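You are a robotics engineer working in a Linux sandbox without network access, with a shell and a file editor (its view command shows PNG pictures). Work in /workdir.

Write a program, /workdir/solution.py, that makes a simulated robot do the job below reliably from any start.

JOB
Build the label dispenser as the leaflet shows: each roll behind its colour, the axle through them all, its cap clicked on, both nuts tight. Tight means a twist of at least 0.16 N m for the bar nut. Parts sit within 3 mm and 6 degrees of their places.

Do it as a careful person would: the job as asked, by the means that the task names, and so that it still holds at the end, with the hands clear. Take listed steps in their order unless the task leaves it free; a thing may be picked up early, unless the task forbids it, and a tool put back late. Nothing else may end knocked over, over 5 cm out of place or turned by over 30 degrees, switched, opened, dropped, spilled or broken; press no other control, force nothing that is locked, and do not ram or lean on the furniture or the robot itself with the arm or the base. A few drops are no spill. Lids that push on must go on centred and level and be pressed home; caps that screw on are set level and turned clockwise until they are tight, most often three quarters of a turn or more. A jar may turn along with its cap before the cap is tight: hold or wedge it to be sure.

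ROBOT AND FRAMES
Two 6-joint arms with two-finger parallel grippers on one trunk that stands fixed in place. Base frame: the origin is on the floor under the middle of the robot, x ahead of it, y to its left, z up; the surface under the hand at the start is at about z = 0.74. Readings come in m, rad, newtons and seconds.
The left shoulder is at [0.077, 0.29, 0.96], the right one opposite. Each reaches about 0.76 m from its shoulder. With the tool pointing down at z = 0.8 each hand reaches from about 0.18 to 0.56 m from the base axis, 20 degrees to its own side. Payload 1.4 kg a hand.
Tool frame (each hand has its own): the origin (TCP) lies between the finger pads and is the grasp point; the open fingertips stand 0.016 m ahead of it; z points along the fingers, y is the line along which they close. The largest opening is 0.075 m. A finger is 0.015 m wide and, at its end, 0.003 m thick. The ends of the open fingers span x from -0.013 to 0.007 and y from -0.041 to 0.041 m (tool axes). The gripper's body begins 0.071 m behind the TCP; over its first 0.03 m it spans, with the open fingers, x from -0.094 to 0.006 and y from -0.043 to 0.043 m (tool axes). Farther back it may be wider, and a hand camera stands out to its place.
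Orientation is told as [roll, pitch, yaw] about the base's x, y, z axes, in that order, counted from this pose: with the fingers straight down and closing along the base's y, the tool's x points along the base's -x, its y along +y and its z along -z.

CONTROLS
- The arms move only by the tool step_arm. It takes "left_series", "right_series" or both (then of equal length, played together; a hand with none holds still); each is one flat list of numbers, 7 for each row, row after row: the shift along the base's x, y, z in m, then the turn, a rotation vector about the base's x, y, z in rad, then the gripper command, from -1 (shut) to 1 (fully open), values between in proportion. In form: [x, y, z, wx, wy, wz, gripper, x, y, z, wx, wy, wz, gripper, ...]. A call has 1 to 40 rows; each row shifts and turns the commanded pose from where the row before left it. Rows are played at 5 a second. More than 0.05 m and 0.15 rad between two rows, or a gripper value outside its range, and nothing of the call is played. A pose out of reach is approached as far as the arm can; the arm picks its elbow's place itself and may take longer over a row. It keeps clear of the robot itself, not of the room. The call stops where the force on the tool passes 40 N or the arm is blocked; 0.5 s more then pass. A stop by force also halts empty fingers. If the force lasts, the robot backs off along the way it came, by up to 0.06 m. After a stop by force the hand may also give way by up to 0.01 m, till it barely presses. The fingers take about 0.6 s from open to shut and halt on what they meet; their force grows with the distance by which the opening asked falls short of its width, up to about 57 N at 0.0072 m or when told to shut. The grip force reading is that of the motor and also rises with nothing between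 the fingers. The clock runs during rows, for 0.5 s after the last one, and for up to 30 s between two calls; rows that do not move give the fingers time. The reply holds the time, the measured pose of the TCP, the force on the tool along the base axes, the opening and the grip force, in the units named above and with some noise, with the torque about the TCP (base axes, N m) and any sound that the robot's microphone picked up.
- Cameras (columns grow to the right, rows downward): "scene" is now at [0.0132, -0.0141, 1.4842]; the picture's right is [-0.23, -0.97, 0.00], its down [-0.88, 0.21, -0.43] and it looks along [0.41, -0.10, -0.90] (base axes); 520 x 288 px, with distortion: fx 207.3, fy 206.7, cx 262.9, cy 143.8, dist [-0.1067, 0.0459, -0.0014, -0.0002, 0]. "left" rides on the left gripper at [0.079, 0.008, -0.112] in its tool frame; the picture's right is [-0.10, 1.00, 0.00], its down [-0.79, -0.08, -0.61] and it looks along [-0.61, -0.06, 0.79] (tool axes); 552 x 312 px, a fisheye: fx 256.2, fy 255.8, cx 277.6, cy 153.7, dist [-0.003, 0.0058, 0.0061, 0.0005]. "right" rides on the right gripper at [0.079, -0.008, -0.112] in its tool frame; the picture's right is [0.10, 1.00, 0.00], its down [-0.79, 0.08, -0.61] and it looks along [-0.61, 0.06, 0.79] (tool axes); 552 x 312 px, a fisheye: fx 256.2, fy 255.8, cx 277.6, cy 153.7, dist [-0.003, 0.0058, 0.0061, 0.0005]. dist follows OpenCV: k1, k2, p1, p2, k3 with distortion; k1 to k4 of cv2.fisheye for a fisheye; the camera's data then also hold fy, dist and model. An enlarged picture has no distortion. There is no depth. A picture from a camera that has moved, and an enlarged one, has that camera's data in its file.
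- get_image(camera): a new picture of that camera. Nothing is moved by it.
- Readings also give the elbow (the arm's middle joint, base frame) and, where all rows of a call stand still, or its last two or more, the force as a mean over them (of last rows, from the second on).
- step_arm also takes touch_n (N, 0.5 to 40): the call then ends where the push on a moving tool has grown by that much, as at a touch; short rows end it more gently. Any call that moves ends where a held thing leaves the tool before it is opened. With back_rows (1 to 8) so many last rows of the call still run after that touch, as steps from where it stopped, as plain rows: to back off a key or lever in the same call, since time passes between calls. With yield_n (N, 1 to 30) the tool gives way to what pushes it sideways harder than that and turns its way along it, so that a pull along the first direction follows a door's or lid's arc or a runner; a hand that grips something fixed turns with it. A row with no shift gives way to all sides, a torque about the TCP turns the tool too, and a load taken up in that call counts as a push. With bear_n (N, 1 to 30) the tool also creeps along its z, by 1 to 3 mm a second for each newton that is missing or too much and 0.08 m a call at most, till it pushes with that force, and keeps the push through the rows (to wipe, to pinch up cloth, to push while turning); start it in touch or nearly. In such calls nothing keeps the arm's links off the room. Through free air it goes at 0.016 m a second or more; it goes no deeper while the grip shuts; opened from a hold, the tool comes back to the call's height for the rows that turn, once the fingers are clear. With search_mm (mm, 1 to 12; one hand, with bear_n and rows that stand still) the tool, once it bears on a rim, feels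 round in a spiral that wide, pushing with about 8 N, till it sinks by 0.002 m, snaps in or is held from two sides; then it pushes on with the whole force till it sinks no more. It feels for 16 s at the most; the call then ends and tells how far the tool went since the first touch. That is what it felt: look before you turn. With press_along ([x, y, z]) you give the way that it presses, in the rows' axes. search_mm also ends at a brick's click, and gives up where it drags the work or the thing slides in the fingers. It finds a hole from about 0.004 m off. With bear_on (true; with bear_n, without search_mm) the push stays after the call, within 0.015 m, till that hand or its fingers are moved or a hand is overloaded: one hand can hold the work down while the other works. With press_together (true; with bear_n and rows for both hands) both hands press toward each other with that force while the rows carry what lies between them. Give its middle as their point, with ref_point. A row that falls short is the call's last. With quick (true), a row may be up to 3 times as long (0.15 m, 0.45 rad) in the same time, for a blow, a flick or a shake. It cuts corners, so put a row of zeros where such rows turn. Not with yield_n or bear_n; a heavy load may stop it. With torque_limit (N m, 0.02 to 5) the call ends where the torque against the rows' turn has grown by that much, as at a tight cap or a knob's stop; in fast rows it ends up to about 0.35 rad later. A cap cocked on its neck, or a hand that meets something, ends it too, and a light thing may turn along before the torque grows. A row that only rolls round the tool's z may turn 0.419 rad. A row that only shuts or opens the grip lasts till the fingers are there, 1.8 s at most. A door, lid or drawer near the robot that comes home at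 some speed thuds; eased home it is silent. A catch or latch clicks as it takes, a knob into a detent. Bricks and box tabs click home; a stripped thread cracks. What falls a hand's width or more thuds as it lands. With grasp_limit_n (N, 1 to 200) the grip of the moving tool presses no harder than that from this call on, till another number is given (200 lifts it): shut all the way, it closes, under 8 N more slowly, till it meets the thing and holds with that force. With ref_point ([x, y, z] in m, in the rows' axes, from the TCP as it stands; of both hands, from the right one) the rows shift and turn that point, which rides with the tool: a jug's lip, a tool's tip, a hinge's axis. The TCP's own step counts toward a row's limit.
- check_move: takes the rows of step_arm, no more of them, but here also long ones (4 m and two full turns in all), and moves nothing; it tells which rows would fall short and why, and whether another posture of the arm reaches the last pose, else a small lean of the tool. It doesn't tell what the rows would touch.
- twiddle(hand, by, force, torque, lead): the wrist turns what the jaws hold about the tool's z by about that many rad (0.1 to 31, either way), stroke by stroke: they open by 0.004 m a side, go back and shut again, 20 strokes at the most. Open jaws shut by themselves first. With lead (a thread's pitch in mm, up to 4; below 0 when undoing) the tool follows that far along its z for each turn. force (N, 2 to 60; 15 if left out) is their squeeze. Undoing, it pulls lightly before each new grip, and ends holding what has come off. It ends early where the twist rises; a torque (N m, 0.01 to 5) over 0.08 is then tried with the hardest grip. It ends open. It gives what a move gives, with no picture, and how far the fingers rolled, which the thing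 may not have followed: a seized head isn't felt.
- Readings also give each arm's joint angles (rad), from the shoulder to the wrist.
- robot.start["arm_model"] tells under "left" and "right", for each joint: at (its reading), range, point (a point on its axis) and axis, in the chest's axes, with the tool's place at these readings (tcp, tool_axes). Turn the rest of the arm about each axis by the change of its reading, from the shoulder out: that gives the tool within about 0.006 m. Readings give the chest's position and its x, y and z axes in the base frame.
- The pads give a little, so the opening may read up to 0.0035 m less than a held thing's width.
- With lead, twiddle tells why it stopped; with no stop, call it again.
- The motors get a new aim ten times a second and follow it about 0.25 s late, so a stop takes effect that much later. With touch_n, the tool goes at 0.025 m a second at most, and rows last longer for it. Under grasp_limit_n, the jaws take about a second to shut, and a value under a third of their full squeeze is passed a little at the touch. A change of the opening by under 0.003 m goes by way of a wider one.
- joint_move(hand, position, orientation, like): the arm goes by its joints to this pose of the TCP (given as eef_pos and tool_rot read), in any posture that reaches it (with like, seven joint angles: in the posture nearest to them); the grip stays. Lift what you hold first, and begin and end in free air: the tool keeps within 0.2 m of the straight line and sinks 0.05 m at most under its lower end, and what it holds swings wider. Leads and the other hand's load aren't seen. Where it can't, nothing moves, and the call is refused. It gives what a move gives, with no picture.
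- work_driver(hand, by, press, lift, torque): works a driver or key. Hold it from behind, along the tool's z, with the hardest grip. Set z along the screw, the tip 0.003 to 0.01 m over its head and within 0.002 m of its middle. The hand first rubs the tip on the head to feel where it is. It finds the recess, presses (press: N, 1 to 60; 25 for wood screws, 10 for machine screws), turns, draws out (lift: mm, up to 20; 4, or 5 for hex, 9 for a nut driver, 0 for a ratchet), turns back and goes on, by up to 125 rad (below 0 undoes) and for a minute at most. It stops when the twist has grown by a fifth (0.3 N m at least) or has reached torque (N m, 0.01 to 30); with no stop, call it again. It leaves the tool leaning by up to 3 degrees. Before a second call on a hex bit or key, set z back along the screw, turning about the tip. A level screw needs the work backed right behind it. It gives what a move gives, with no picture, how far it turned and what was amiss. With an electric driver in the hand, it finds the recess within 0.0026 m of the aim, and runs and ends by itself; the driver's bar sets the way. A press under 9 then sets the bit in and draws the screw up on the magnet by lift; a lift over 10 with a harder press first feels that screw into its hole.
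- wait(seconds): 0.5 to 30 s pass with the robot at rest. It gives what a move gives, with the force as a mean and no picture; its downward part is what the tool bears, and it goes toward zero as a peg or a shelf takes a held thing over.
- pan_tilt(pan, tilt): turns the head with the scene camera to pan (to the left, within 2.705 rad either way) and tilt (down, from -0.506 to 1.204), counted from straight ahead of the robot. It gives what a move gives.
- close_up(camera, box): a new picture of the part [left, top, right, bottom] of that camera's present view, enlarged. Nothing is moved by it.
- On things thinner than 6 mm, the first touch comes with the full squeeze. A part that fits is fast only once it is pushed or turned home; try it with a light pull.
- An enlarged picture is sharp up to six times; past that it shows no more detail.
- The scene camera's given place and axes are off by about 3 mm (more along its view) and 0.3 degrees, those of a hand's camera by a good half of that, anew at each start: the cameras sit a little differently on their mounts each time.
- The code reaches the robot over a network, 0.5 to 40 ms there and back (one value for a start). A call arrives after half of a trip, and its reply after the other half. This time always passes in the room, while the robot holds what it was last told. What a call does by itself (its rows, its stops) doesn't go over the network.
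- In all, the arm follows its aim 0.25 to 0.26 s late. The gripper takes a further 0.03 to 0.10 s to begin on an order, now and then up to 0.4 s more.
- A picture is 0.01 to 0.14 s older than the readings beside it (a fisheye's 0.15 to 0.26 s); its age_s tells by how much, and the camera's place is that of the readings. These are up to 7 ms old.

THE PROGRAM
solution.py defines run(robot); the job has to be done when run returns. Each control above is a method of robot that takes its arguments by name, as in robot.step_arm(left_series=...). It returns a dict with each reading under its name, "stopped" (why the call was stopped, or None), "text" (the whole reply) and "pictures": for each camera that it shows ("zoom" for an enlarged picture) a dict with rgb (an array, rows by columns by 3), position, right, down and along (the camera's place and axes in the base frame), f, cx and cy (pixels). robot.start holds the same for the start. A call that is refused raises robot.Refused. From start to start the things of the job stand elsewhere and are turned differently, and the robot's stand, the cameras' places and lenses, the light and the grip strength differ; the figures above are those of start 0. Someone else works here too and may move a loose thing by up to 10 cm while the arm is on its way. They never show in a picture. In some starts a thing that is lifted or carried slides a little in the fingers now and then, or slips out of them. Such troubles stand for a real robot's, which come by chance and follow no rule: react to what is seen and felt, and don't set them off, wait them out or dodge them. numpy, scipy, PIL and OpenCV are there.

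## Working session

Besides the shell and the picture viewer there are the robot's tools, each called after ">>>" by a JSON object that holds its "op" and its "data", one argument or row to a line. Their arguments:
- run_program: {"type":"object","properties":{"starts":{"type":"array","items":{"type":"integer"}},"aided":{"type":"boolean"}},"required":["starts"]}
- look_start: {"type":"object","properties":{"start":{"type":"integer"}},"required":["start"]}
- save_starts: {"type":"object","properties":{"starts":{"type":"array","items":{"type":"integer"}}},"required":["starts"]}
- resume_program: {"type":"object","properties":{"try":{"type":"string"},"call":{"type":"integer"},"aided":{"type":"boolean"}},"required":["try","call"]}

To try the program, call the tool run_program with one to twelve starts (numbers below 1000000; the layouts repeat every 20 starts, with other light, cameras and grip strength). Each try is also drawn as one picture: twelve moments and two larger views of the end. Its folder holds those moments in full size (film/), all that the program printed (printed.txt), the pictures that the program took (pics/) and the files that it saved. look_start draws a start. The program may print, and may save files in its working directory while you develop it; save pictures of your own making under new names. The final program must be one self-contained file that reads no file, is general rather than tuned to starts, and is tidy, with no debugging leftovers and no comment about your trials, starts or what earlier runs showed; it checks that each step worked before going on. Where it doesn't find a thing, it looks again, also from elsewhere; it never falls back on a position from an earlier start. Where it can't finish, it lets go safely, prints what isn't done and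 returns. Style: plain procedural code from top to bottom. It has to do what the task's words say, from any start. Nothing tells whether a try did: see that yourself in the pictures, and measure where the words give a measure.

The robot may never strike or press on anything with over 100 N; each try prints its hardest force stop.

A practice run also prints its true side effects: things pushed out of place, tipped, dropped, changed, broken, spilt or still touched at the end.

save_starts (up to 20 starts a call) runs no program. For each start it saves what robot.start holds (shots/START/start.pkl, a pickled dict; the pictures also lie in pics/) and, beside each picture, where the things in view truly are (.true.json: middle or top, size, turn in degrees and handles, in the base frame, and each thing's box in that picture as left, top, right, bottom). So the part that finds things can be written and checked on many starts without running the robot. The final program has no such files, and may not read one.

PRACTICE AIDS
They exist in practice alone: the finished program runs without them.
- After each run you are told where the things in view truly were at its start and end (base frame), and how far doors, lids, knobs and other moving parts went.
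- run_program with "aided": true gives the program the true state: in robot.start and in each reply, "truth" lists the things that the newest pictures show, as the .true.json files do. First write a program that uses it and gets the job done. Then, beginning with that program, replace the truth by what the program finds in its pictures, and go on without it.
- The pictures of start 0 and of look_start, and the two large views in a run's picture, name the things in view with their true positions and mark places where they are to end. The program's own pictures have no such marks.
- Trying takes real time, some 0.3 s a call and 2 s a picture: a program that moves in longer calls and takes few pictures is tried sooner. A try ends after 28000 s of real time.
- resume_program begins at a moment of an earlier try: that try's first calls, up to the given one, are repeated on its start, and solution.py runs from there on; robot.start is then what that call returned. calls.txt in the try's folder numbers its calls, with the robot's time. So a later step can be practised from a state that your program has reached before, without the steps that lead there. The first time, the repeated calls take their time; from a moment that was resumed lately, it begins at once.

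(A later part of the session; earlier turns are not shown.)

```bash
cd /workdir && cat src/f_search.py src/g_planning.py
```

```text
# ---------------------------------------------------------------- finding the parts

TABLE_HEIGHT = 0.745
WORKSPACE = (0.17, 0.69), (-0.64, 0.64)
ROLLS = [f"roll {number}" for number in range(1, 7)]
END_PLATES = ["end plate 1", "end plate 2"]
DIVIDERS = [f"divider {number}" for number in range(1, 6)]
NUTS = ["nut 1", "nut 2"]
KIT = {"bar": ["bar"], "roll": ROLLS, "cap": ["cap"], "nut": NUTS, "plate": DIVIDERS + END_PLATES, "axle": ["axle"]}
PARTS = [name for names in KIT.values() for name in names]

# Ways to rest: the height over the table and the tilt about the part's x. The first is as the kit is laid out.
RESTS = {"bar": [(0.016, 0), (0.006, 0)], "axle": [(0.019, 0), (0.0085, -0.033)],
         "plate": [(0.046, 0), (PLATE_HALF, np.pi / 2)],
         "roll": [(0.030, 0), (ROLL_RADIUS, 0), (ROLL_HALF, np.pi / 2)],
         "cap": [(CAP_HALF, 0), (CAP_HALF, np.pi), (0.012, np.pi / 2)],
         "nut": [(0, 0), (NUT_HEIGHT, np.pi), (0.012, np.pi / 2)]}
HEADINGS = {"bar": 72, "axle": 72, "plate": 24}


def colours(view, points):
    """Hue in degrees, saturation and brightness of a view at points of the room."""
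    pixels = project(view, apply(inverse(where(view["camera"])), points))
    return np.moveaxis(view["hsv"][row_and_column(view, pixels)], -1, 0)


def main_hue(hue, saturation, brightness):
    """The hue of the most vivid samples."""
    total = np.sum((saturation ** 2 * brightness) ** 3 * np.exp(1j * np.radians(hue)))
    return np.angle(total, deg=True) % 360


def hue_gap(first, second):
    return np.abs((first - second + 180) % 360 - 180)


def upper_points(kind, rotation):
    """Some points on those faces of a shape that look upward when it is turned this way."""
    points = []
    for corners, planes in zip(SHAPES[kind]["corners"], SHAPES[kind]["planes"]):
        for plane in planes[planes[:, :3] @ rotation[2] > 0.6]:
            face = corners[np.abs(corners @ plane[:3] + plane[3]) < 1e-5]
            points += [share * face + (1 - share) * face.mean(0) for share in (0.45, 0.75)]
    return np.random.default_rng(0).permutation(np.vstack(points))[:40]


def colour_scores(view, name, rotation, places):
    """For many places of a part, how much of its upper side has the part's own colour in a view."""
    kind = FRAMES[name]["kind"]
    points = upper_points(kind, rotation)
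    hue, saturation, brightness = colours(view, places[:, None] + points @ rotation.T)
    grey = (saturation < 0.24) & ((saturation < 0.12) | (hue_gap(hue, 125) > 45))
    if kind == "cap":
        right = (hue_gap(hue, 187) < 20) & (saturation > 0.4)
    elif kind == "nut":
        right = (hue_gap(hue, 40) < 20) & (saturation > 0.6)
    elif kind == "roll":
        gaps = hue_gap(np.arange(361)[:, None], np.array([FRAMES[roll]["hue"] for roll in ROLLS]))
        own = (gaps.argmin(1) == ROLLS.index(name)) & (gaps.min(1) < 25)
        right = own[hue.astype(int)] & (saturation > 0.45)
    elif kind == "axle":
        right = grey & ((brightness < 0.38) | (points[:, 1] > KNOB_LENGTH - AXLE_HALF))
    elif kind == "plate":
        right = grey & ((brightness < 0.5) == (name in END_PLATES))
    elif kind == "bar":
        right = grey
    else:
        right = saturation < 0.33
    return right.mean(1)


def read_labels(view):
    """Notes the colour of the label in front of each roll's place, from left to right."""
    patch = box((BASE_FRONT,), np.linspace(-0.011, 0.011, 23), np.linspace(-0.02, -0.003, 12))
    hues = [main_hue(*colours(view, apply(where("base"), patch + (2.5 - index) * SLOT_PITCH * Y)))
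            for index in range(len(ROLLS))]
    for name, hue in zip(ROLLS, hues):
        FRAMES[name]["hue"] = hue
    return min(hue_gap(*pair) for pair in itertools.combinations(hues, 2)) > 10


def outline_scores(view, name, rotation, places, tolerance):
    """For many places of a part, how much of its outline has an edge within the tolerance."""
    camera = where(view["camera"])
    distance = np.linalg.norm(places.mean(0) - camera[:3, 3])
    cells = np.round(places[:, :2] / (distance / 5)) @ (1, 1000)
    scores = np.zeros(len(places))
    for cell in np.unique(cells):
        middle = places[cells == cell].mean(0)
        points, _, normals = visible_edges(view, name, {view["camera"]: camera, name: pose(middle, rotation)})
        if len(points) > 20:
            some = ROBOT["random"].permutation(len(points))[:80]
            pixels = project(view, apply(inverse(camera), places[cells == cell, None] + points[some] - middle))
            misses = np.square(nearest_edges(view, pixels, normals[some])).sum(2)
            scores[cells == cell] = np.mean(1 / (1 + misses / (tolerance * view["f"] / distance) ** 2), axis=1)
    return scores


def support(points):
    """The height of the base, the board or the table under points of the room."""
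    x, y, _ = apply(inverse(where("base")), points).T
    off_base = (x < BASE_FRONT) | (x > BASE_BACK) | (np.abs(y) > BASE_HALF)
    off_board = (x < BOARD_FRONT) | (x > BOARD_BACK) | (np.abs(y) > BOARD_HALF)
    return where("base")[2, 3] - BASE_HEIGHT * off_base - BOARD_HEIGHT * off_board


def in_blocks(function, points):
    """Applies a function to many points, a few thousand at a time to save memory."""
    return np.concatenate([function(block) for block in np.array_split(points, 1 + len(points) // 3000)])


def sightings(view, name, area, rests, step):
    """Scores and likely poses of a part in an area (xs, ys), given the (height, rotation) it may rest in."""
    grid = np.stack(np.meshgrid(*[np.arange(*limits, step) for limits in area], 0), -1)
    ground = grid.reshape(-1, 3)
    ground[:, 2] = TABLE_HEIGHT if name == "base" else support(ground)
    robot = {other: place for other, place in all_poses(BELIEF["mean"]).items()
             if other.startswith((*HANDS, "scene"))}
    clear = inside(view, project(view, apply(inverse(where(view["camera"])), ground)))
    clear[clear] = in_blocks(lambda block: unhidden(view["camera"], block, robot), ground[clear])
    found = []
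    for height, rotation in rests:
        places, scores = ground + height * Z, np.zeros(len(ground))
        scores[clear] = 0.25 * in_blocks(lambda block: colour_scores(view, name, rotation, block), places[clear])
        likely = scores > 0.08
        if likely.any():
            scores[likely] += outline_scores(view, name, rotation, places[likely], 0.7 * step)
            peaks = scores == cv2.dilate(scores.reshape(grid.shape[:2]), np.ones((7, 7))).ravel()
            found += [(scores[k], pose(places[k], rotation)) for k in np.flatnonzero(peaks & (scores > 0.5))]
    return found


def pokes(kind, other_kind, relative, margin):
    """Whether a point of one shape, posed on another shape, lies in that one."""
    points = apply(relative, SHAPES[kind]["points"])
    return any(((points @ planes[:, :3].T + planes[:, 3]).max(1) < margin).any()
               for planes in SHAPES[other_kind]["planes"])


def obstacles(name):
    """Kind and pose of all known things but the named one."""
    return [(entry["kind"], where(other)) for other, entry in FRAMES.items()
            if other != name and entry["kind"] in OBSTACLES and not entry["lost"]]


def is_taken(name, place, things):
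    """Whether the core of a part at a pose would lie in one of the things."""
    core = place @ np.diag([0.7, 0.7, 0.7, 1])
    return any(pokes(FRAMES[name]["kind"], kind, inverse(other) @ core, 0.002) for kind, other in things)


def confirm(view, name, candidates, spread, least):
    """Of the best (score, pose) candidates, fits a part at the one where outline and colour match best."""
    fitted, things = [], obstacles(name)
    ranked = [place for _, place in sorted(candidates, key=lambda entry: -entry[0])[:200]]
    for candidate in itertools.islice((place for place in ranked if not is_taken(name, place, things)), 10):
        set_frame(name, "room", candidate, spread)
        before = dict(BELIEF)
        share = fit(name, [view], least)
        if share and not is_taken(name, where(name), things):
            colour = colour_scores(view, name, where(name)[:3, :3], where(name)[None, :3, 3])[0]
            fitted.append(((colour > 0.45) * (share + 0.25 * colour), where(name)))
        BELIEF.update(before)
    score, best = max(fitted, key=lambda entry: entry[0], default=(0, pose()))
    set_frame(name, "room", best, spread)
    FRAMES[name]["lost"] = not (score and fit(name, [view], least))
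    return not FRAMES[name]["lost"]


def locate_base(view):
    rests = [(BASE_HEIGHT, turn(yaw * Z)) for yaw in np.arange(-10, 11) * 0.05]
    candidates = sightings(view, "base", ((0.25, 0.55), (-0.3, 0.3)), rests, 0.005)
    return confirm(view, "base", candidates, [0.005, 0.005, 0.01, 1e-4, 1e-4, 0.03], 0.85)


def locate(view, name, anyhow=False):
    """Searches a view for a part that rests as the kit is laid out, or else anyhow and anywhere."""
    kind, base, rests = FRAMES[name]["kind"], where("base"), []
    for height, tilt in RESTS[kind] if anyhow else RESTS[kind][:1]:
        same_all_round = kind in ("nut", "cap") and tilt != np.pi / 2 or kind == "roll" and tilt
        count = 1 if same_all_round else HEADINGS.get(kind, 16) if anyhow else 1 + (kind == "axle")
        rests += [(height, base[:3, :3] @ spin[:3, :3] @ turn(tilt * X)) for spin in spins(Z, count)]
    board = apply(base, SHAPES["board"]["points"])[:, :2]
    area = WORKSPACE if anyhow or kind in ("nut", "cap") else np.c_[board.min(0), board.max(0)]
    candidates = [(score, place) for score, place in sightings(view, name, area, rests, 0.0025)
                  if anyhow or support(place[:3, 3]) < base[2, 3]]
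    return confirm(view, name, candidates, [0.003, 0.003, 0.002, 0.01, 0.01, 0.08 if anyhow else 0.01], 0.5)


# ---------------------------------------------------------------- choosing grips

TRAVEL_HEIGHT = 0.075   # of the lowest carried point, over the base's top
CLEARANCE = 0.016       # by which the fingers open wider than a part
PARK = {"left": pose((0.25, 0.48, 0.97), downward()), "right": pose((0.25, -0.48, 0.97), downward())}
OTHER = {"left": "right", "right": "left"}


def tip_at(point, rotation):
    """The tool pose that has the middle of the fingertips at a point."""
    return pose(point - rotation @ (FINGER_TIP * Z), rotation)


SYMMETRIES = {"bar": spins(Z, 2), "plate": spins(Z, 2), "nut": spins(Z, 24), "cap": spins(Z, 24),
              "axle": spins(Y, 24), "roll": spins(Y, 24)}

# Turns of a part that the closing fingers bring about or put right by themselves.
LEEWAY = {"bar": [pose(rotation=turn(angle * Y)) for angle in (-0.2, -0.1, 0, 0.1, 0.2)]}

# Ways to grip: the cost, the tool's pose in the part's axes and the width between the fingers.
GRIPS = {
    "bar": [(10 * abs(y), tip_at((0, y, 0.005 * abs(pitch) - 0.003), downward(np.pi / 2, pitch)), 0.016)
            for y in (0, -0.03, 0.03) for pitch in (0, -0.3, 0.3, -0.6, 0.5)],
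    "plate": [(0, pose((0, 0, 0.016), downward(0, pitch)), 2 * PLATE_HALF) for pitch in np.arange(-4, 3) * 0.2],
    "roll": [(abs(pitch + 0.3), side @ tip_at((0, -0.0065 - 0.018 * pitch, -0.009), downward(np.pi / 2, pitch)),
              2 * ROLL_RADIUS) for side in spins(Z, 2) for pitch in (-0.15, -0.3, -0.45, -0.6)],
    "nut": [(cost, tip_at((0, 0, height), downward(0, pitch)), 0.024)
            for cost, height in ((0, 0.0064), (1.5, 0.0115)) for pitch in (0, -0.25, -0.5, -0.75)],
    "cap": [(0, tip_at((-0.006 * pitch, 0, 0.005 * abs(pitch) - 0.007), downward(0, pitch)), 0.024)
            for pitch in (0, -0.4, -0.75, -0.85, 0.5, 0.56)]
    + [(1, tip_at((0, 0, 0.002), downward(0, pitch)), 0.024) for pitch in (0, -0.3)],
    "axle": [(0.2 * (yaw < 0), pose((0, y, 0.007), downward(yaw, pitch)), 0.01)
             for y, yaw in ((-0.042, np.pi / 2), (-0.028, -np.pi / 2)) for pitch in (-0.7, -0.5, -0.3, 0, 0.25)],
    "knob": [(0, tip_at((0, KNOB_LENGTH / 2 - AXLE_HALF - 0.001, -0.005), downward(yaw, pitch)), 0.024)
             for yaw, pitch in ((np.pi / 2, -0.75), (-np.pi / 2, -0.2), (-np.pi / 2, 0), (-np.pi / 2, 0.3))]}

# Slanting grips, by which a part that has fallen over is turned upright: pitch and the fingertips' place.
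GRIPS["plate"] += [(1, tip_at((0, y, -0.002), downward(np.pi / 2, pitch)), 2 * PLATE_RADIUS)
                   for pitch, y in ((-1.02, -0.0017), (0.8, 0.0027))]
GRIPS["roll"] += [(1, side @ tip_at((0, y, -0.004), downward(np.pi / 2, pitch)), 2 * ROLL_RADIUS)
                  for side in spins(Z, 2) for pitch, y in ((-1.0, 0.003), (0.75, -0.003))]
for round_part, middle in (("nut", 0.011), ("cap", 0)):
    GRIPS[round_part] += [(1, tip_at(middle * Z + 0.003 * rotation[:, 2], rotation), 0.024)
                          for rotation in (downward(0, pitch) for pitch in (-2.6, -1.3, -1.0, 0.8, 1.4, 2.35))]


def hand_solids(hand, tool, opening):
    """Kind and pose of the fingers, their heels, the body and the camera of a hand, and the margin of each."""
    fingers = [(f"finger {side}", tool @ pose(side * opening / 2 * Y), 0.001) for side in (-1, 1)]
    camera = tool @ FRAMES[hand + " camera"]["local"]
    return fingers + [("heels", tool, 0.008), ("hand", tool, 0.008), ("camera", camera, 0.008)]


def collides(hand, tool, opening, name):
    """Whether a hand would touch the table or anything but the named part, at a pose or just over it."""
    base = where("base")
    table = base[2, 3] - BASE_HEIGHT
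    things = obstacles(name) + [(kind, base @ at) for kind, at in ROBOT["stands"]] + [("trunk", pose())]
    if name and FRAMES[name]["parent"] not in HANDS:
        lowest = corners_of(name)[:, 2].min()
        things += [("board", base)] * int(lowest < table - BOARD_HEIGHT / 2)
        table = min(table, lowest)
    for lift in (0, 0.015, 0.035):
        for kind, place, margin in hand_solids(hand, shifted(tool, lift * Z), opening):
            points = apply(place, SHAPES[kind]["points"])
            if points[:, 2].min() < table + (0.018 if kind in ("hand", "camera") else margin):
                return True
            for other_kind, other_place in things:
                relative = inverse(other_place) @ place
                if pokes(kind, other_kind, relative, margin) or pokes(other_kind, kind, inverse(relative), margin):
                    return True
    return False


def room_for(hand, goals):
    """The least room that a joint has left, at some poses and over the first."""
    room = np.inf
    for goal in (*goals, shifted(goals[0], 0.1 * Z)):
        room = min(room, reading_for(hand, goal)[2]) if room > 0 else room
    return room


def easiest(hand, options, is_free):
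    """Of (cost, tool poses, choice), the cost and choice of one that is cheap, free and well within reach."""
    best = np.inf, None
    for cost, goals, choice in sorted(options, key=lambda option: option[0]):
        if cost >= best[0]:
            break
        room = room_for(hand, goals)
        cost += 3 * max(0.45 - room, 0)
        if room > 0.1 and cost < best[0] and all(map(is_free, goals)):
            best = cost, choice
    return best


def hold_at(hand, name, places, grip, opening, like, onward=0.0):
    """The cost and the best of the equivalent poses of a part, for a grip of a hand."""
    options, push = [], onward * where("base")[:3, 1]
    for place, symmetry in itertools.product(places, SYMMETRIES[FRAMES[name]["kind"]]):
        tool = place @ symmetry @ grip
        tilt = angle_between(tool[:3, 2], -Z)
        if tilt < 1.2:
            swing = np.linalg.norm(difference(tool, like)[3:])
            tools = [tool, shifted(tool, push)] if onward else [tool]
            options.append((tilt ** 2 + 0.2 * swing, tools, place @ symmetry))
    return easiest(hand, options, lambda tool: not collides(hand, tool, opening, name))


def plan_carry(name, start, end, grips, hands=HANDS, onward=0.0):
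    """The best way for one hand to take a part from one pose to another, and onward along the slots."""
    best = {"cost": np.inf}
    starts = [start @ leeway for leeway in LEEWAY.get(FRAMES[name]["kind"], [pose()])]
    for hand, (cost, grip, width) in itertools.product([hand for hand in hands if not ARMS[hand]["holds"]], grips):
        cost += sum(used[0] == hand and used[1] is grip for used in FRAMES[name]["grips used"])
        more, first = hold_at(hand, name, starts, grip, width + CLEARANCE / 2, PARK[hand])
        if cost + more < best["cost"]:
            rest, last = hold_at(hand, name, [end], grip, width, first @ grip, onward)
            if cost + more + rest < best["cost"]:
                best = {"cost": cost + more + rest, "hand": hand, "grip": grip, "width": width,
                        "start": first, "end": inverse(where("base")) @ last}
    return best


def plan_route(name, seat, relays, grips, hands, onward):
    """The best way to a seat of the base, or to a relay where the part can be gripped anew."""
    base = where("base")
    best = plan_carry(name, where(name), base @ seat, grips, hands, onward)
    least = best["cost"]
    for relay in relays:
        if least < 2.5:
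            break
        rest = plan_carry(name, base @ relay, base @ seat, grips, hands, onward)["cost"]
        if rest + 1 < least:
            first = plan_carry(name, where(name), base @ relay, GRIPS[FRAMES[name]["kind"]])
            if first["cost"] + rest + 1 < least:
                best, least = {**first, "relay": True}, first["cost"] + rest + 1
    if least == np.inf:
        raise Trouble(f"no hand can take the {name} to its place")
    return best
```

```bash
cd /workdir && cat src/h_handling.py
```

```text
# ---------------------------------------------------------------- travelling and looking

def hang(hand, rotation):
    """How far the hand, with what it holds, reaches below its tool point when turned this way."""
    names = [name for name, entry in FRAMES.items() if entry["parent"] == hand]
    points = apply(inverse(where(hand)), np.vstack([corners_of(name) for name in names]))
    return -(points @ rotation[2]).min()


def lifted(hand, goal):
    """The pose over a goal in which the hand clears everything on the table, leaning if it must to reach."""
    axis = unit(np.cross(goal[:3, 3] - ARMS[hand]["points"][0], Z))
    for lean in (0, 0.1, 0.2, 0.35):
        rotation = turn(lean * axis) @ goal[:3, :3]
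        height = where("base")[2, 3] + TRAVEL_HEIGHT + hang(hand, rotation)
        over = pose((*goal[:2, 3], max(height, goal[2, 3])), rotation)
        if reading_for(hand, over)[2] > 0.03:
            break
    return over


def rise(hand):
    height = lifted(hand, where(hand))[2, 3] - where(hand)[2, 3]
    if height > 0.005:
        shift_hand(hand, height * Z, 0.015)


def travel(hand, goal):
    """Takes the hand up and across to the travelling height over a goal, the other one out of the way."""
    other = OTHER[hand]
    rise(hand)
    way = np.linspace(where(hand)[:3, 3], lifted(hand, goal)[:3, 3], 10)
    if not ARMS[other]["holds"] and np.linalg.norm(way - where(other)[:3, 3], axis=1).min() < 0.24:
        rise(other)
        move(other, PARK[other], 0.035)
    move(hand, lifted(hand, goal), 0.025 if ARMS[hand]["holds"] else 0.035)


def viewpoint(hand, target, distance, heading, slope):
    """A pose within reach from which the hand's camera sees a point, about in the direction given."""
    mount, options = FRAMES[hand + " camera"]["local"], []
    for swing, steeper in itertools.product(np.arange(-5, 6) * 0.3, (0, -0.25, 0.25)):
        direction = turn((heading + swing) * Z) @ turn((slope + steeper) * Y) @ X
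        for yaw, aside in itertools.product(np.arange(-4, 5) * 0.4, (0, -0.5, 0.5)):
            sight = downward(yaw) @ mount[:3, :3] @ (aside, -0.28, 1)
            lean = shortest_turn(sight, direction)
            rotation = turn(lean) @ downward(yaw)
            goal = pose(target - distance * direction - rotation @ mount[:3, 3], rotation)
            options.append((abs(swing) + abs(steeper) + 0.5 * abs(aside) + 0.7 * lean @ lean, [goal], goal))
    goal = easiest(hand, options, lambda goal: not collides(hand, lifted(hand, goal), MAX_OPENING, None))[1]
    if goal is None:
        raise Trouble(f"the {hand} camera cannot be brought into place")
    return lifted(hand, goal)


def observe(camera, name):
    """Looks at a part that may have been shifted a little; tells whether it was found."""
    view = look(camera, corners_of(name), 0.012 + 2 * doubt(name, camera + " camera"))
    tilt = 0.06 if FRAMES[name]["kind"] in ("nut", "cap") else 0.01
    return refit(name, [view], np.diag([0.002, 0.002, 0.001, tilt, tilt, 0.03]), (0.3, 1, 3))


def observe_base(camera, least=0.5):
    return fit("base", [look(camera, corners_of("base"), 0.005 + 2 * doubt("base", camera + " camera"))], least)


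def park():
    """Takes the empty hands out of the way."""
    for hand in HANDS:
        if not ARMS[hand]["holds"] and np.linalg.norm(difference(PARK[hand], where(hand))[:3]) > 0.05:
            travel(hand, PARK[hand])


def calibrate(hand):
    """Finds the arm's errors by looking at the base, and the camera's by looking at the fingers."""
    found = 0
    for heading, distance in ((0, 0.29), (1.2, 0.24), (-1.2, 0.24), (0.5, 0.33), (-0.5, 0.33), (0, 0.24)):
        if found < 3:
            travel(hand, viewpoint(hand, where("base")[:3, 3], distance, heading, 1.1))
            found += observe_base(hand, 0.85) > 0
    if found < 2:
        raise Trouble(f"the {hand} camera does not find the base")
    view = look(hand, apply(where(hand), box((0,), (-0.045, 0.045), (-0.03, 0.016))), 0.004)
    for side in (-1, 1):
        fit(f"{hand} finger {side}", [view])


def turn_head(point):
    """Aims the scene camera at a point."""
    x, y, z = point - where("scene camera")[:3, 3]
    tilt = min(np.arctan2(-z, np.hypot(x, y)), 1.2)
    note_readings(ROBOT["robot"].pan_tilt(pan=float(np.arctan2(y, x)), tilt=float(tilt)))
    picture = ROBOT["robot"].get_image(camera="scene")["pictures"]["scene"]
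    set_frame("scene camera", "room", camera_pose(picture), SCENE_CAMERA_ERROR)


def survey():
    """Finds the base, reads its labels, finds the parts and calibrates both arms."""
    set_frame("base", "room", pose(TABLE_HEIGHT * Z), np.zeros(6), "base")
    for kind, names in KIT.items():
        for name in names:
            set_frame(name, "room", pose(), np.zeros(6), kind)
            FRAMES[name].update({"lost": True, "grips used": []})
    park()
    for aim in (None, (0.4, 0, TABLE_HEIGHT), (0.45, 0.2, TABLE_HEIGHT), (0.45, -0.2, TABLE_HEIGHT)):
        if aim:
            turn_head(aim)
        view = overview(box(*WORKSPACE, (TABLE_HEIGHT, TABLE_HEIGHT + 0.075)))
        if locate_base(view):
            break
    else:
        set_frame("base", "room", pose(TABLE_HEIGHT * Z), np.zeros(6))
        raise Trouble("the base is not to be seen")
    set_frame("leaflet", "base", pose(), np.zeros(6), "leaflet")
    legible = read_labels(view)
    for name in PARTS:
        stand = FRAMES[name]["kind"] + " stand"
        if (legible or name not in ROLLS) and locate(view, name) and stand in SHAPES:
            ROBOT["stands"].append((stand, where(name, "base")))
    for hand in HANDS:
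        calibrate(hand)
        if not legible:
            travel(hand, viewpoint(hand, apply(where("base"), BASE_FRONT * X), 0.22, 0, 0.9))
            legible = read_labels(look(hand, corners_of("base")))
    if not legible:
        raise Trouble("the labels on the base cannot be read")


def search_views(last):
    """Views of the table: from the head, then from the hands' cameras, first at where a part was last."""
    park()
    yield overview(box(*WORKSPACE, (TABLE_HEIGHT, TABLE_HEIGHT + 0.075)))
    base = where("base")[:3, 3]
    spots = [last * (1, 1, 0) + base[2] * Z] + [base + (0.05, y, 0) for y in (0.35, 0, -0.35)]
    for spot, heading in itertools.product(spots, (0.8, -0.8)):
        hand = "left" if spot[1] + 0.01 * heading > base[1] else "right"
        if not ARMS[hand]["holds"] and np.linalg.norm(spot - base) < 0.7:
            travel(hand, viewpoint(hand, spot, 0.3, heading, 1.2))
            yield look(hand, spot, 0.13)


def find(name, seats):
    """Searches for a lost part: where it was and at the seats it might have dropped into, then all over."""
    likely = [(1, where(name))] + [(0, where("base") @ seat) for seat in seats]
    for view in search_views(where(name)[:3, 3]):
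        if (confirm(view, name, likely, [0.003, 0.003, 0.003, 0.04, 0.04, 0.04], 0.7)
                or locate(view, name, anyhow=True)):
            return
    raise Trouble(f"the {name} is nowhere to be seen")


def watch(hand):
    """Brings an idle hand's camera to its own side of the base, to look along the row of slots."""
    goal = viewpoint(hand, apply(where("base"), 0.04 * Z), 0.43, 1.5 if hand == "right" else -1.5, 0.45)
    if not ARMS[hand]["holds"] and np.linalg.norm(difference(goal, where(hand))[:3]) > 0.02:
        ARMS[hand]["opening"] = MAX_OPENING
        travel(hand, goal)
        observe_base(hand)


def steer(hand, goal, check, tolerance, tries=4):
    """Looks and corrects till the tool is at the pose that goal() gives; returns the miss."""
    for attempt in range(tries + 1):
        check()
        error = difference(goal(), where(hand))
        miss = max(np.linalg.norm(error[:2]), abs(error[2]) / 2, 0.04 * np.linalg.norm(error[3:]))
        if miss < tolerance or attempt == tries:
            return miss
        nudge(hand, goal())


# ---------------------------------------------------------------- picking and placing

# The height over its seat at which a part first meets the dispenser.
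ENTRY = {"bar": STUD_HEIGHT - WASHER_HEIGHT, "plate": SLOT_DEPTH, "roll": PLATE_RADIUS + ROLL_RADIUS,
         "nut": 0.003, "cap": 0.003}


def take(name, plan):
    """Grips a part as planned."""
    hand = plan["hand"]
    symmetry = inverse(where(name)) @ plan["start"]

    def over(height):
        return shifted(where(name) @ symmetry @ plan["grip"], height * Z)

    def check():
        if not observe(hand, name):
            FRAMES[name]["lost"] = True
            raise Trouble(f"the {name} is not where it was")

    ARMS[hand]["opening"] = min(plan["width"] + CLEARANCE, MAX_OPENING)
    travel(hand, over(0))
    check()
    FRAMES[name]["grips used"].append((hand, plan["grip"]))
    if "end" in plan and collides(hand, over(0), plan["width"] + CLEARANCE / 2, name):
        raise Trouble(f"the {name} needs another grip")
    move(hand, over(0.03), 0.02)
    steer(hand, lambda: over(0.03), check, 0.003)
    nudge(hand, over(0), 0.01)
    steer(hand, lambda: over(0), lambda: observe(hand, name), 0.0015, 2)
    ARMS[hand].update(plan=plan, picked=where(hand))
    x, _, z, _, pitch, _ = difference(inverse(where(hand)) @ over(0), pose())
    grasp(hand, name, plan["width"], pose((x, 0, z), turn(pitch * Y)) @ inverse(plan["grip"]))


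def tool_for(hand, seat, height=0.0):
    """The tool pose that puts the held part at a height over a seat on the base."""
    return where("base") @ shifted(seat, height * Z) @ where(hand, ARMS[hand]["holds"])


def slides(hand):
    """The twists, in the held part's axes, by which it may slide a millimetre or turn between the pads."""
    across, closing, along, point = where(hand, ARMS[hand]["holds"])[:3].T
    angle = 0.004 if ARMS[hand]["holds"] == "axle" and is_threaded() else 0.04
    return np.array([np.r_[0.001 * across, 0, 0, 0], np.r_[0.001 * along, 0, 0, 0],
                     angle * np.r_[np.cross(point, closing), closing]])


def fit_held(hand, views, slide):
    """Finds the held part in the views, allowing for more and more of a slide (in millimetres)."""
    if not refit(ARMS[hand]["holds"], views, slides(hand), (slide, 3 + slide, 9), 0.45):
        raise Trouble(f"the {ARMS[hand]['holds']} is not seen between the fingers")


def side_views(hand, name):
    """Views of a part from the cameras that watch a hand set it down."""
    return [look(camera, corners_of(name), 0.015) for camera in [OTHER[hand]] + ["scene"] * (name == "bar")]


def check_hold(hand, seat, thorough=False):
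    """Finds the seat and the held part anew; in doubt, with more cameras than the hand's own."""
    name = ARMS[hand]["holds"]
    around = apply(where("base"), seat[:3, 3] * (1, 1, 0) + box((-0.07, 0.045), (-0.05, 0.05), (0,)))
    view = look(hand, np.vstack([around, corners_of(name)]), 0.003)
    fit("base", [view])
    if thorough or not fit(name, [view], 0.65):
        fit_held(hand, [view] + side_views(hand, name), 2 if thorough else 0.5)


def height_over(name, seat):
    return where(name, "base")[2, 3] - seat[2, 3]


def feel_along(hand, direction, distance, give=0.005, step=0.004):
    """Moves till the hand lags by the give, or pushes as hard, and eases off; tells whether it met something."""
    ends = [reading_for(hand, shifted(where(hand), length * direction))[0] for length in (0, 0.02)]
    direction = unit(ends[1][:3, 3] - ends[0][:3, 3])
    start, lag, pushes = ARMS[hand]["read"][:3, 3], 0.0, []
    while (ARMS[hand]["read"][:3, 3] - start) @ direction < distance - 0.001:
        before = ARMS[hand]["read"][:3, 3]
        length = min(step, distance - (before - start) @ direction + 0.002)
        shift_hand(hand, length * direction, 0.003)
        lag = max(0.0, 0.9 * lag + length - (ARMS[hand]["read"][:3, 3] - before) @ direction)
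        pushes.append(-direction @ ROBOT["last"][hand + "_wrist_force"])
        if max(lag, (pushes[-1] - min(pushes)) / ARM_STIFFNESS) > give:
            shift_hand(hand, -max(lag - 0.001, 0) * direction)
            return True
    return False


def line_up(hand, seat, height):
    """Steers the held part to just over a height above its seat."""
    check_hold(hand, seat, thorough=True)
    move(hand, tool_for(hand, seat, height + 0.007), 0.02)
    steer(hand, lambda: tool_for(hand, seat, height + 0.003), lambda: check_hold(hand, seat), 0.0008, 3)


def lower_roll(hand, seat, draw):
    """Lowers a roll between its plates. If one leans into the way, the roll's touch draws it aside."""
    if feel_along(hand, -Z, height_over(ARMS[hand]["holds"], seat) - 0.018, step=0.006):
        shift_hand(hand, draw * where("base")[:3, 1], 0.003)
        return
    steer(hand, lambda: tool_for(hand, seat, 0.015), lambda: check_hold(hand, seat), 0.0015, 2)
    if not feel_along(hand, -Z, height_over(ARMS[hand]["holds"], seat) - 0.002):
        steer(hand, lambda: tool_for(hand, seat, 0.0012), lambda: check_hold(hand, seat), 0.0009)


def place(hand, seat):
    """Sets the held part on a seat of the base."""
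    name = ARMS[hand]["holds"]
    entry = ENTRY[FRAMES[name]["kind"]]
    travel(hand, tool_for(hand, seat))
    watch(OTHER[hand])
    for aside, draw in ((0, 0.007), (0, -0.007), (0.001, 0.01), (-0.001, -0.01)):
        line_up(hand, shifted(seat, aside * Y), entry)
        if name in ROLLS:
            lower_roll(hand, seat, draw)
        else:
            feel_along(hand, -Z, height_over(name, seat) + 0.006)
        check_hold(hand, seat)
        if height_over(name, seat) < 0.007:
            return
        shift_hand(hand, (entry + 0.025 - height_over(name, seat)) * Z)
    raise Trouble(f"the {name} does not go into its seat")
```

```bash
cd /workdir && cat src/j_assembly.py src/k_job.py
```

```text
# ---------------------------------------------------------------- the steps of the leaflet

BAR_TOP = WASHER_HEIGHT + BAR_HEIGHT
BAR_SEAT = pose((STUD_X, 0, BAR_TOP - BAR_HEIGHT / 2))
STUDS = {"left": pose((STUD_X, STUD_Y, BAR_TOP)), "right": pose((STUD_X, -STUD_Y, BAR_TOP))}
SLOTS = [pose((0, index * SLOT_PITCH, AXLE_HEIGHT)) for index in range(3, -4, -1)]
AXLE_DRAG = 0.0005   # by which the axle takes the rolls along
CRADLES = [shifted(slot, -(SLOT_PITCH / 2 + AXLE_DRAG) * Y) for slot in SLOTS[:-1]]
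AXLE_PLAY = 0.001
AXLE_SEAT = shifted(SLOTS[-1], (AXLE_HALF - KNOB_LENGTH - PLATE_HALF - AXLE_PLAY / 2) * Y)
CAP_SEAT = shifted(AXLE_SEAT, (AXLE_HALF - 0.002) * Y) @ ALONG_Y
FIRST_FEED = 0.135   # how far the axle is fed in before the hand moves to its knob
NUT_START = 0.0065   # height over the bar at which a nut rests on the stud's thread
NUT_GRIP_FORCE, NUT_TORQUE = 42, 0.2
CAP_FORCE = 24       # the hardest push on the cap
CAP_RELAYS = [pose((0.08, y, CAP_HALF - BASE_HEIGHT)) for y in (0.2, 0.28)]


def free(seats):
    """The seats that no part takes up."""
    places = [where(name, "base")[:3, 3] for name in PARTS if name not in ("bar", "axle") and not FRAMES[name]["lost"]]
    return [seat for seat in seats if np.linalg.norm(np.array(places) - seat[:3, 3], axis=1).min() > 0.012]


def check_rest(hand, name):
    """Looks where a part has come to rest on the base."""
    views = [look(hand, corners_of(name), 0.04)]
    fit("base", views)
    views += side_views(hand, name) if name != "cap" else []
    if not refit(name, views, np.diag([0.001, 0.001, 0.002, 0.02, 0.02, 0.02])):
        FRAMES[name]["lost"] = True
        raise Trouble(f"the {name} is not where it was put")


def leave(hand):
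    name = ARMS[hand]["holds"]
    let_go(hand)
    rise(hand)
    check_rest(hand, name)


def fetch(name, seat, relays=(), grips=None, hands=HANDS, onward=0.0):
    """Picks a part up with a grip that suits its seat; tells the hand and the seat as it is to be taken."""
    kind = FRAMES[name]["kind"]
    for _ in range(3):
        if FRAMES[name]["parent"] not in HANDS:
            take(name, plan_route(name, seat, free(relays), grips or GRIPS[kind], hands, onward))
        hand = FRAMES[name]["parent"]
        plan = ARMS[hand]["plan"]
        rise(hand)
        if "relay" not in plan:
            return hand, plan["end"]
        place(hand, plan["end"])
        leave(hand)
    raise Trouble(f"the {name} gets no nearer to its place")


def sits(name, seat, tolerance=0.003):
    """Whether a part rests at a seat, with its axis the right way."""
    if FRAMES[name]["lost"] or FRAMES[name]["parent"] in HANDS:
        return False
    now, axis = where(name, "base"), 2 if FRAMES[name]["kind"] in ("nut", "cap") else 1
    along = abs(now[:3, axis] @ seat[:3, axis]) > np.cos(np.radians(6))
    return along and np.linalg.norm((now[:3, 3] - seat[:3, 3]) * (1, 1, 0.6)) < tolerance


def put_in(name, seat, relays=()):
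    """Sets the bar, a plate or a roll in its place."""
    if FRAMES[name]["lost"]:
        find(name, free([seat, *relays]))
    if not sits(name, seat, 0.002):
        hand, end = fetch(name, seat, relays)
        place(hand, end)
        leave(hand)
    if not sits(name, seat, 0.003):
        raise Trouble(f"the {name} does not sit right")
    set_frame(name, "base", seat, [0.0005, 0.001, 0.0005, 0.02, 0.005, 0.01])


def over_stud(hand, yaw, height, grip=GRIPS["nut"][0][1]):
    """The tool pose that holds a nut over the stud of a hand's side."""
    return where("base") @ STUDS[hand] @ pose(height * Z, turn(yaw * Z)) @ grip


def check_nut(name, hand):
    view = look(hand, apply(where("base"), STUDS[hand][:3, 3]), 0.06)
    fit("base", [view])
    if not fit(name, [view]):
        FRAMES[name]["lost"] = True
        raise Trouble(f"the {name} has left its stud")


def start_nut(name, hand, yaw):
    """Leaves a hand gripping a nut that is on the stud of its side."""
    stud = STUDS[hand]
    relays = [shifted(stud, (y - stud[1, 3]) * Y) for y in (0, 0.04, -0.04, 0.08, -0.08)]
    if FRAMES[name]["lost"]:
        find(name, [shifted(stud, height * Z) for height in (0, NUT_START)] + free(relays))
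    if sits(name, shifted(stud, NUT_START / 2 * Z), 0.004):
        start = where("base") @ stud @ pose(height_over(name, stud) * Z, turn(yaw * Z))
        take(name, {"hand": hand, "grip": GRIPS["nut"][0][1], "width": 0.024, "start": start})
    else:
        fetch(name, shifted(stud, NUT_START * Z), relays, GRIPS["nut"][:1], [hand])
        place(hand, stud @ pose(NUT_START * Z, turn(yaw * Z)))


def wind_up(hand, way, friction):
    """Turns on along a way, a little at a time, till the nut resists well; tells the twist beyond friction."""
    for step in itertools.pairwise(way[:6]):
        follow(hand, step, settle=3)
        twist = ROBOT["last"][hand + "_moment"][2] - friction
        if twist > 1.2 * NUT_TORQUE:
            break
    return twist


def screw_on(name, hand):
    """Turns a nut clockwise onto the stud of a hand's side, stroke by stroke, till it is tight."""
    yaws = np.array([yaw for yaw in np.arange(3, -3, -0.13) if reading_for(hand, over_stud(hand, yaw, 0))[2] > 0.2])
    if len(yaws) < 10:
        raise Trouble(f"the {hand} hand cannot turn the {name}")
    start_nut(name, hand, yaws[2])
    stroke, grip, height = yaws[2:], where(hand, name), min(height_over(name, STUDS[hand]), NUT_START)
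    release(hand, "base")
    free_twists = []
    for _ in range(30):
        heights = height + (stroke - stroke[0]) / (2 * np.pi) * NUT_PITCH
        way = [over_stud(hand, yaw, level, grip) for yaw, level in zip(stroke, heights)]
        stopped = follow(hand, way[:-2], torque_limit=NUT_TORQUE, grasp_limit_n=NUT_GRIP_FORCE)
        now = np.argmin([np.linalg.norm(difference(tool, where(hand))[3:]) for tool in way[:-2]])
        if not stopped:
            free_twists.append(ROBOT["last"][hand + "_moment"][2])
        twist = wind_up(hand, way[now:], np.median(free_twists or [0.05])) if stopped and height < 0.0025 else 0
        set_opening(hand, 0.036)
        set_frame(name, "base", shifted(STUDS[hand], heights[now] * Z), [0.0003, 0.0003, 0.001, 0.02, 0.02, 0.001])
        check_nut(name, hand)
        height = height_over(name, STUDS[hand])
        log("STROKE", stopped, twist, height, pm(inverse(STUDS[hand]) @ where(name, "base")))
        if height < 0.0015 and twist > NUT_TORQUE:
            rise(hand)
            return
        back = [over_stud(hand, yaw, height) for yaw in yaws[yaws >= stroke[now]][::-1]]
        nudge(hand, back[0])
        follow(hand, back)
        steer(hand, lambda: over_stud(hand, yaws[0], height), lambda: check_nut(name, hand), 0.001, 2)
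        set_opening(hand, 0, grasp_limit_n=NUT_GRIP_FORCE)
        stroke, grip = yaws, GRIPS["nut"][0][1]
    raise Trouble(f"the {name} does not get tight")


def check_end(hand, cameras, slide):
    """Finds anew the base's end on a hand's side, and the axle or cap that the hand holds there."""
    name, side = ARMS[hand]["holds"], 1 if hand == "left" else -1
    end = box((BASE_FRONT, BASE_BACK), (side * 0.09, side * BASE_HALF), (0,))
    part = apply(where(name), [(0, -AXLE_HALF, 0), (0, 0, 0)]) if name == "axle" else corners_of(name)
    views = [look(camera, np.vstack([apply(where("base"), end), part])) for camera in cameras]
    for camera, view in zip(cameras, views):
        if camera in HANDS:
            fit("base", [view])
    fit_held(hand, views, slide)


def check_axle(second="scene"):
    check_end("right", ("right", second), 0.5)


def check_cap():
    check_end("left", ("left", "scene"), 1)


def axle_at():
    """How far the axle's middle is to the left of the base's."""
    return where("axle", "base")[1, 3]


def in_line(y):
    """The axle's pose when it lies along the plates' holes with its middle at y."""
    rotation = where("axle", "base")[:3, :3]
    return pose((0, y, AXLE_HEIGHT), turn(shortest_turn(rotation[:, 1], Y)) @ rotation)


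def feed_axle(end):
    """Slides the held axle on to a place, keeping the hand in line so that the axle does not bind."""
    along = where("base")[:3, 1]
    for _ in range(12):
        tr()
        if axle_at() > end - 0.0012:
            return True
        distance = min(end - axle_at(), 0.034)
        nudge("right", tool_for("right", in_line(axle_at())))
        if feel_along("right", along, distance, 0.007, 0.007):
            shift_hand("right", -0.009 * along)
        check_axle()
    return False


def start_axle():
    """Feeds the axle in from the right by its shaft, till it rests in the plates by itself."""
    before = shifted(SLOTS[-1], -(AXLE_HALF + 0.008) * Y)
    seat = fetch("axle", before, hands=["right"], onward=FIRST_FEED + 0.003)[1]
    travel("right", tool_for("right", seat))
    travel("left", viewpoint("left", apply(where("base"), (0, -0.15, AXLE_HEIGHT)), 0.33, -0.5, 0.5))
    observe_base("left")
    check_end("right", ("right", "left"), 3)
    move("right", tool_for("right", shifted(seat, -0.008 * Y), 0.004), 0.02)
    steer("right", lambda: tool_for("right", seat), lambda: check_axle("left"), 0.001, 8)
    travel("left", PARK["left"])
    if not feed_axle(before[1, 3] + FIRST_FEED):
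        raise Trouble("the axle does not slide through")
    let_go("right")
    rise("right")


def is_threaded():
    """Whether the axle lies in the hole of the right end plate."""
    x, y, z = apply(where("base", "axle"), SLOTS[-1][:3, 3])
    return not FRAMES["axle"]["lost"] and np.hypot(x, z) < 0.01 and abs(y) < AXLE_HALF + 0.004


def push_axle_home():
    """Takes the axle through all plates and rolls; the right hand stays on its knob."""
    if FRAMES["axle"]["lost"]:
        find("axle", [pose((0, y, AXLE_HEIGHT)) for y in np.arange(-0.13, 0.005, 0.01)])
    if not is_threaded():
        start_axle()
    set_frame("axle", "base", pose((0, axle_at(), AXLE_HEIGHT)), [0.001, 0.002, 0.001, 0.01, 0, 0.01])
    now = where("axle", "base")
    plan = plan_route("axle", now, (), GRIPS["knob"], ["right"], max(AXLE_SEAT[1, 3] - now[1, 3], 0.001))
    take("axle", {**plan, "start": where("base") @ plan["end"]})
    check_axle()
    if not feed_axle(AXLE_SEAT[1, 3] + AXLE_PLAY / 2):
        raise Trouble("the axle does not slide home")


def press_cap(distance):
    """Moves the cap onto the axle's tip, then presses with both hands till it clicks; tells whether it did."""
    along = where("base")[:3, 1]
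    ROBOT["heard"], presses = "", 0
    feel_along("left", -along, distance, 0.003, 0.003)
    while "snap" not in ROBOT["heard"] and presses < 16 and along @ ROBOT["last"]["left_wrist_force"] < CAP_FORCE:
        shift_hand("right", 0.001 * along)
        shift_hand("left", -0.0015 * along)
        presses += 1
    if presses:
        shift_hand("left", 0.00075 * presses * along)
        shift_hand("right", -0.001 * presses * along)
        shift_hand("left", 0.00075 * presses * along)
    return "snap" in ROBOT["heard"] and "pop" not in ROBOT["heard"]


def click_cap():
    """Clicks the cap onto the axle's tip while the right hand holds the knob, then centres the axle."""
    if FRAMES["cap"]["lost"]:
        find("cap", [CAP_SEAT])
    if not ARMS["right"]["holds"]:
        push_axle_home()
    before = shifted(fetch("cap", CAP_SEAT, CAP_RELAYS, hands=["left"])[1], 0.022 * Y)
    travel("left", tool_for("left", before))
    check_end("left", ("left", "scene"), 3)
    move("left", tool_for("left", shifted(before, 0.006 * Y), 0.004), 0.02)
    steer("left", lambda: tool_for("left", before), check_cap, 0.001, 8)
    if not press_cap(0.025):
        raise Trouble("the cap does not click on")
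    leave("left")
    tr()
    for _ in range(3):
        miss = CAP_SEAT[1, 3] - where("cap", "base")[1, 3]
        if abs(miss) > 0.0008:
            shift_hand("right", np.clip(miss, -0.003, 0.003) * where("base")[:3, 1])
            check_rest("left", "cap")
    let_go("right")
    rise("right")
    check_rest("left", "cap")
    if "pop" in ROBOT["heard"] or not sits("cap", CAP_SEAT, 0.004):
        FRAMES["cap"]["lost"] = True
        raise Trouble("the cap has not stayed on")


# ---------------------------------------------------------------- the whole job

def withdraw():
    """After trouble: frees the hands from the dispenser and lifts them, with any loose part that they hold."""
    along = where("base")[:3, 1]
    for hand, arm in ARMS.items():
        if arm["holds"] == "cap" and np.linalg.norm(where("cap", "base")[:3, 3] - CAP_SEAT[:3, 3]) < 0.022:
            shift_hand(hand, 0.025 * along, 0.005)
        elif arm["holds"] == "axle" and is_threaded() and axle_at() > SLOTS[-1][1, 3] - 0.01:
            let_go(hand)
        elif arm["holds"] == "axle" and is_threaded():
            shift_hand(hand, (SLOTS[-1][1, 3] - AXLE_HALF - 0.015 - axle_at()) * along, 0.005)
        elif not arm["holds"] and arm["opening"] == 0:
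            set_opening(hand, arm["gap"] + 0.012)
        rise(hand)


def put_back():
    """Sets down whatever a hand holds, where it was picked up."""
    for hand, arm in ARMS.items():
        if arm["holds"]:
            travel(hand, arm["picked"])
            feel_along(hand, -Z, where(hand)[2, 3] - arm["picked"][2, 3] + 0.005, step=0.006)
            let_go(hand)
            rise(hand)


def persist(step, *details):
    """Does a step; after trouble it withdraws and tries again, every second time with a new grip."""
    for tries_left in range(5, -1, -1):
        try:
            if tries_left < 5:
                withdraw()
            if tries_left in (1, 3):
                put_back()
            return step(*details)
        except (Trouble, ROBOT["robot"].Refused) as trouble:
            if not tries_left:
                raise
            print(f"Trying again: {trouble}.")


def nearest_first(names):
    """Sorts like parts by their distance from the base."""
    return sorted(names, key=lambda name: np.linalg.norm(where(name, "base")[:3, 3]))


def steps():
    """The leaflet's steps in their order: what each is called, its function and its details."""
    plates = zip(nearest_first(END_PLATES) + nearest_first(DIVIDERS), [SLOTS[k] for k in (6, 0, 5, 4, 3, 2, 1)])
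    stands = [where(name, "base") for name in ROLLS if not FRAMES[name]["lost"]]
    return ([("guide bar", put_in, "bar", BAR_SEAT)]
            + [(hand + " nut", screw_on, name, hand) for name, hand in zip(nearest_first(NUTS), HANDS)]
            + [(name, put_in, name, slot, SLOTS) for name, slot in plates]
            + [(name, put_in, name, CRADLES[ROLLS.index(name)], stands + CRADLES) for name in nearest_first(ROLLS)]
            + [("axle", push_axle_home), ("cap", click_cap)])


def stand_down():
    withdraw()
    put_back()
    park()


def run(robot):
    set_up(robot)
    to_do = [("the whole job",)]
    try:
        survey()
        to_do = steps()
        while to_do:
            persist(*to_do[0][1:])
            to_do.pop(0)
    except (Trouble, robot.Refused) as trouble:
        print(f"Giving up: {trouble}.")
    try:
        stand_down()
    except (Trouble, robot.Refused) as trouble:
        print(f"The hands are not parked: {trouble}.")
    print("Not done: " + ", ".join(step[0] for step in to_do) + "." if to_do else "The dispenser is built.")
```

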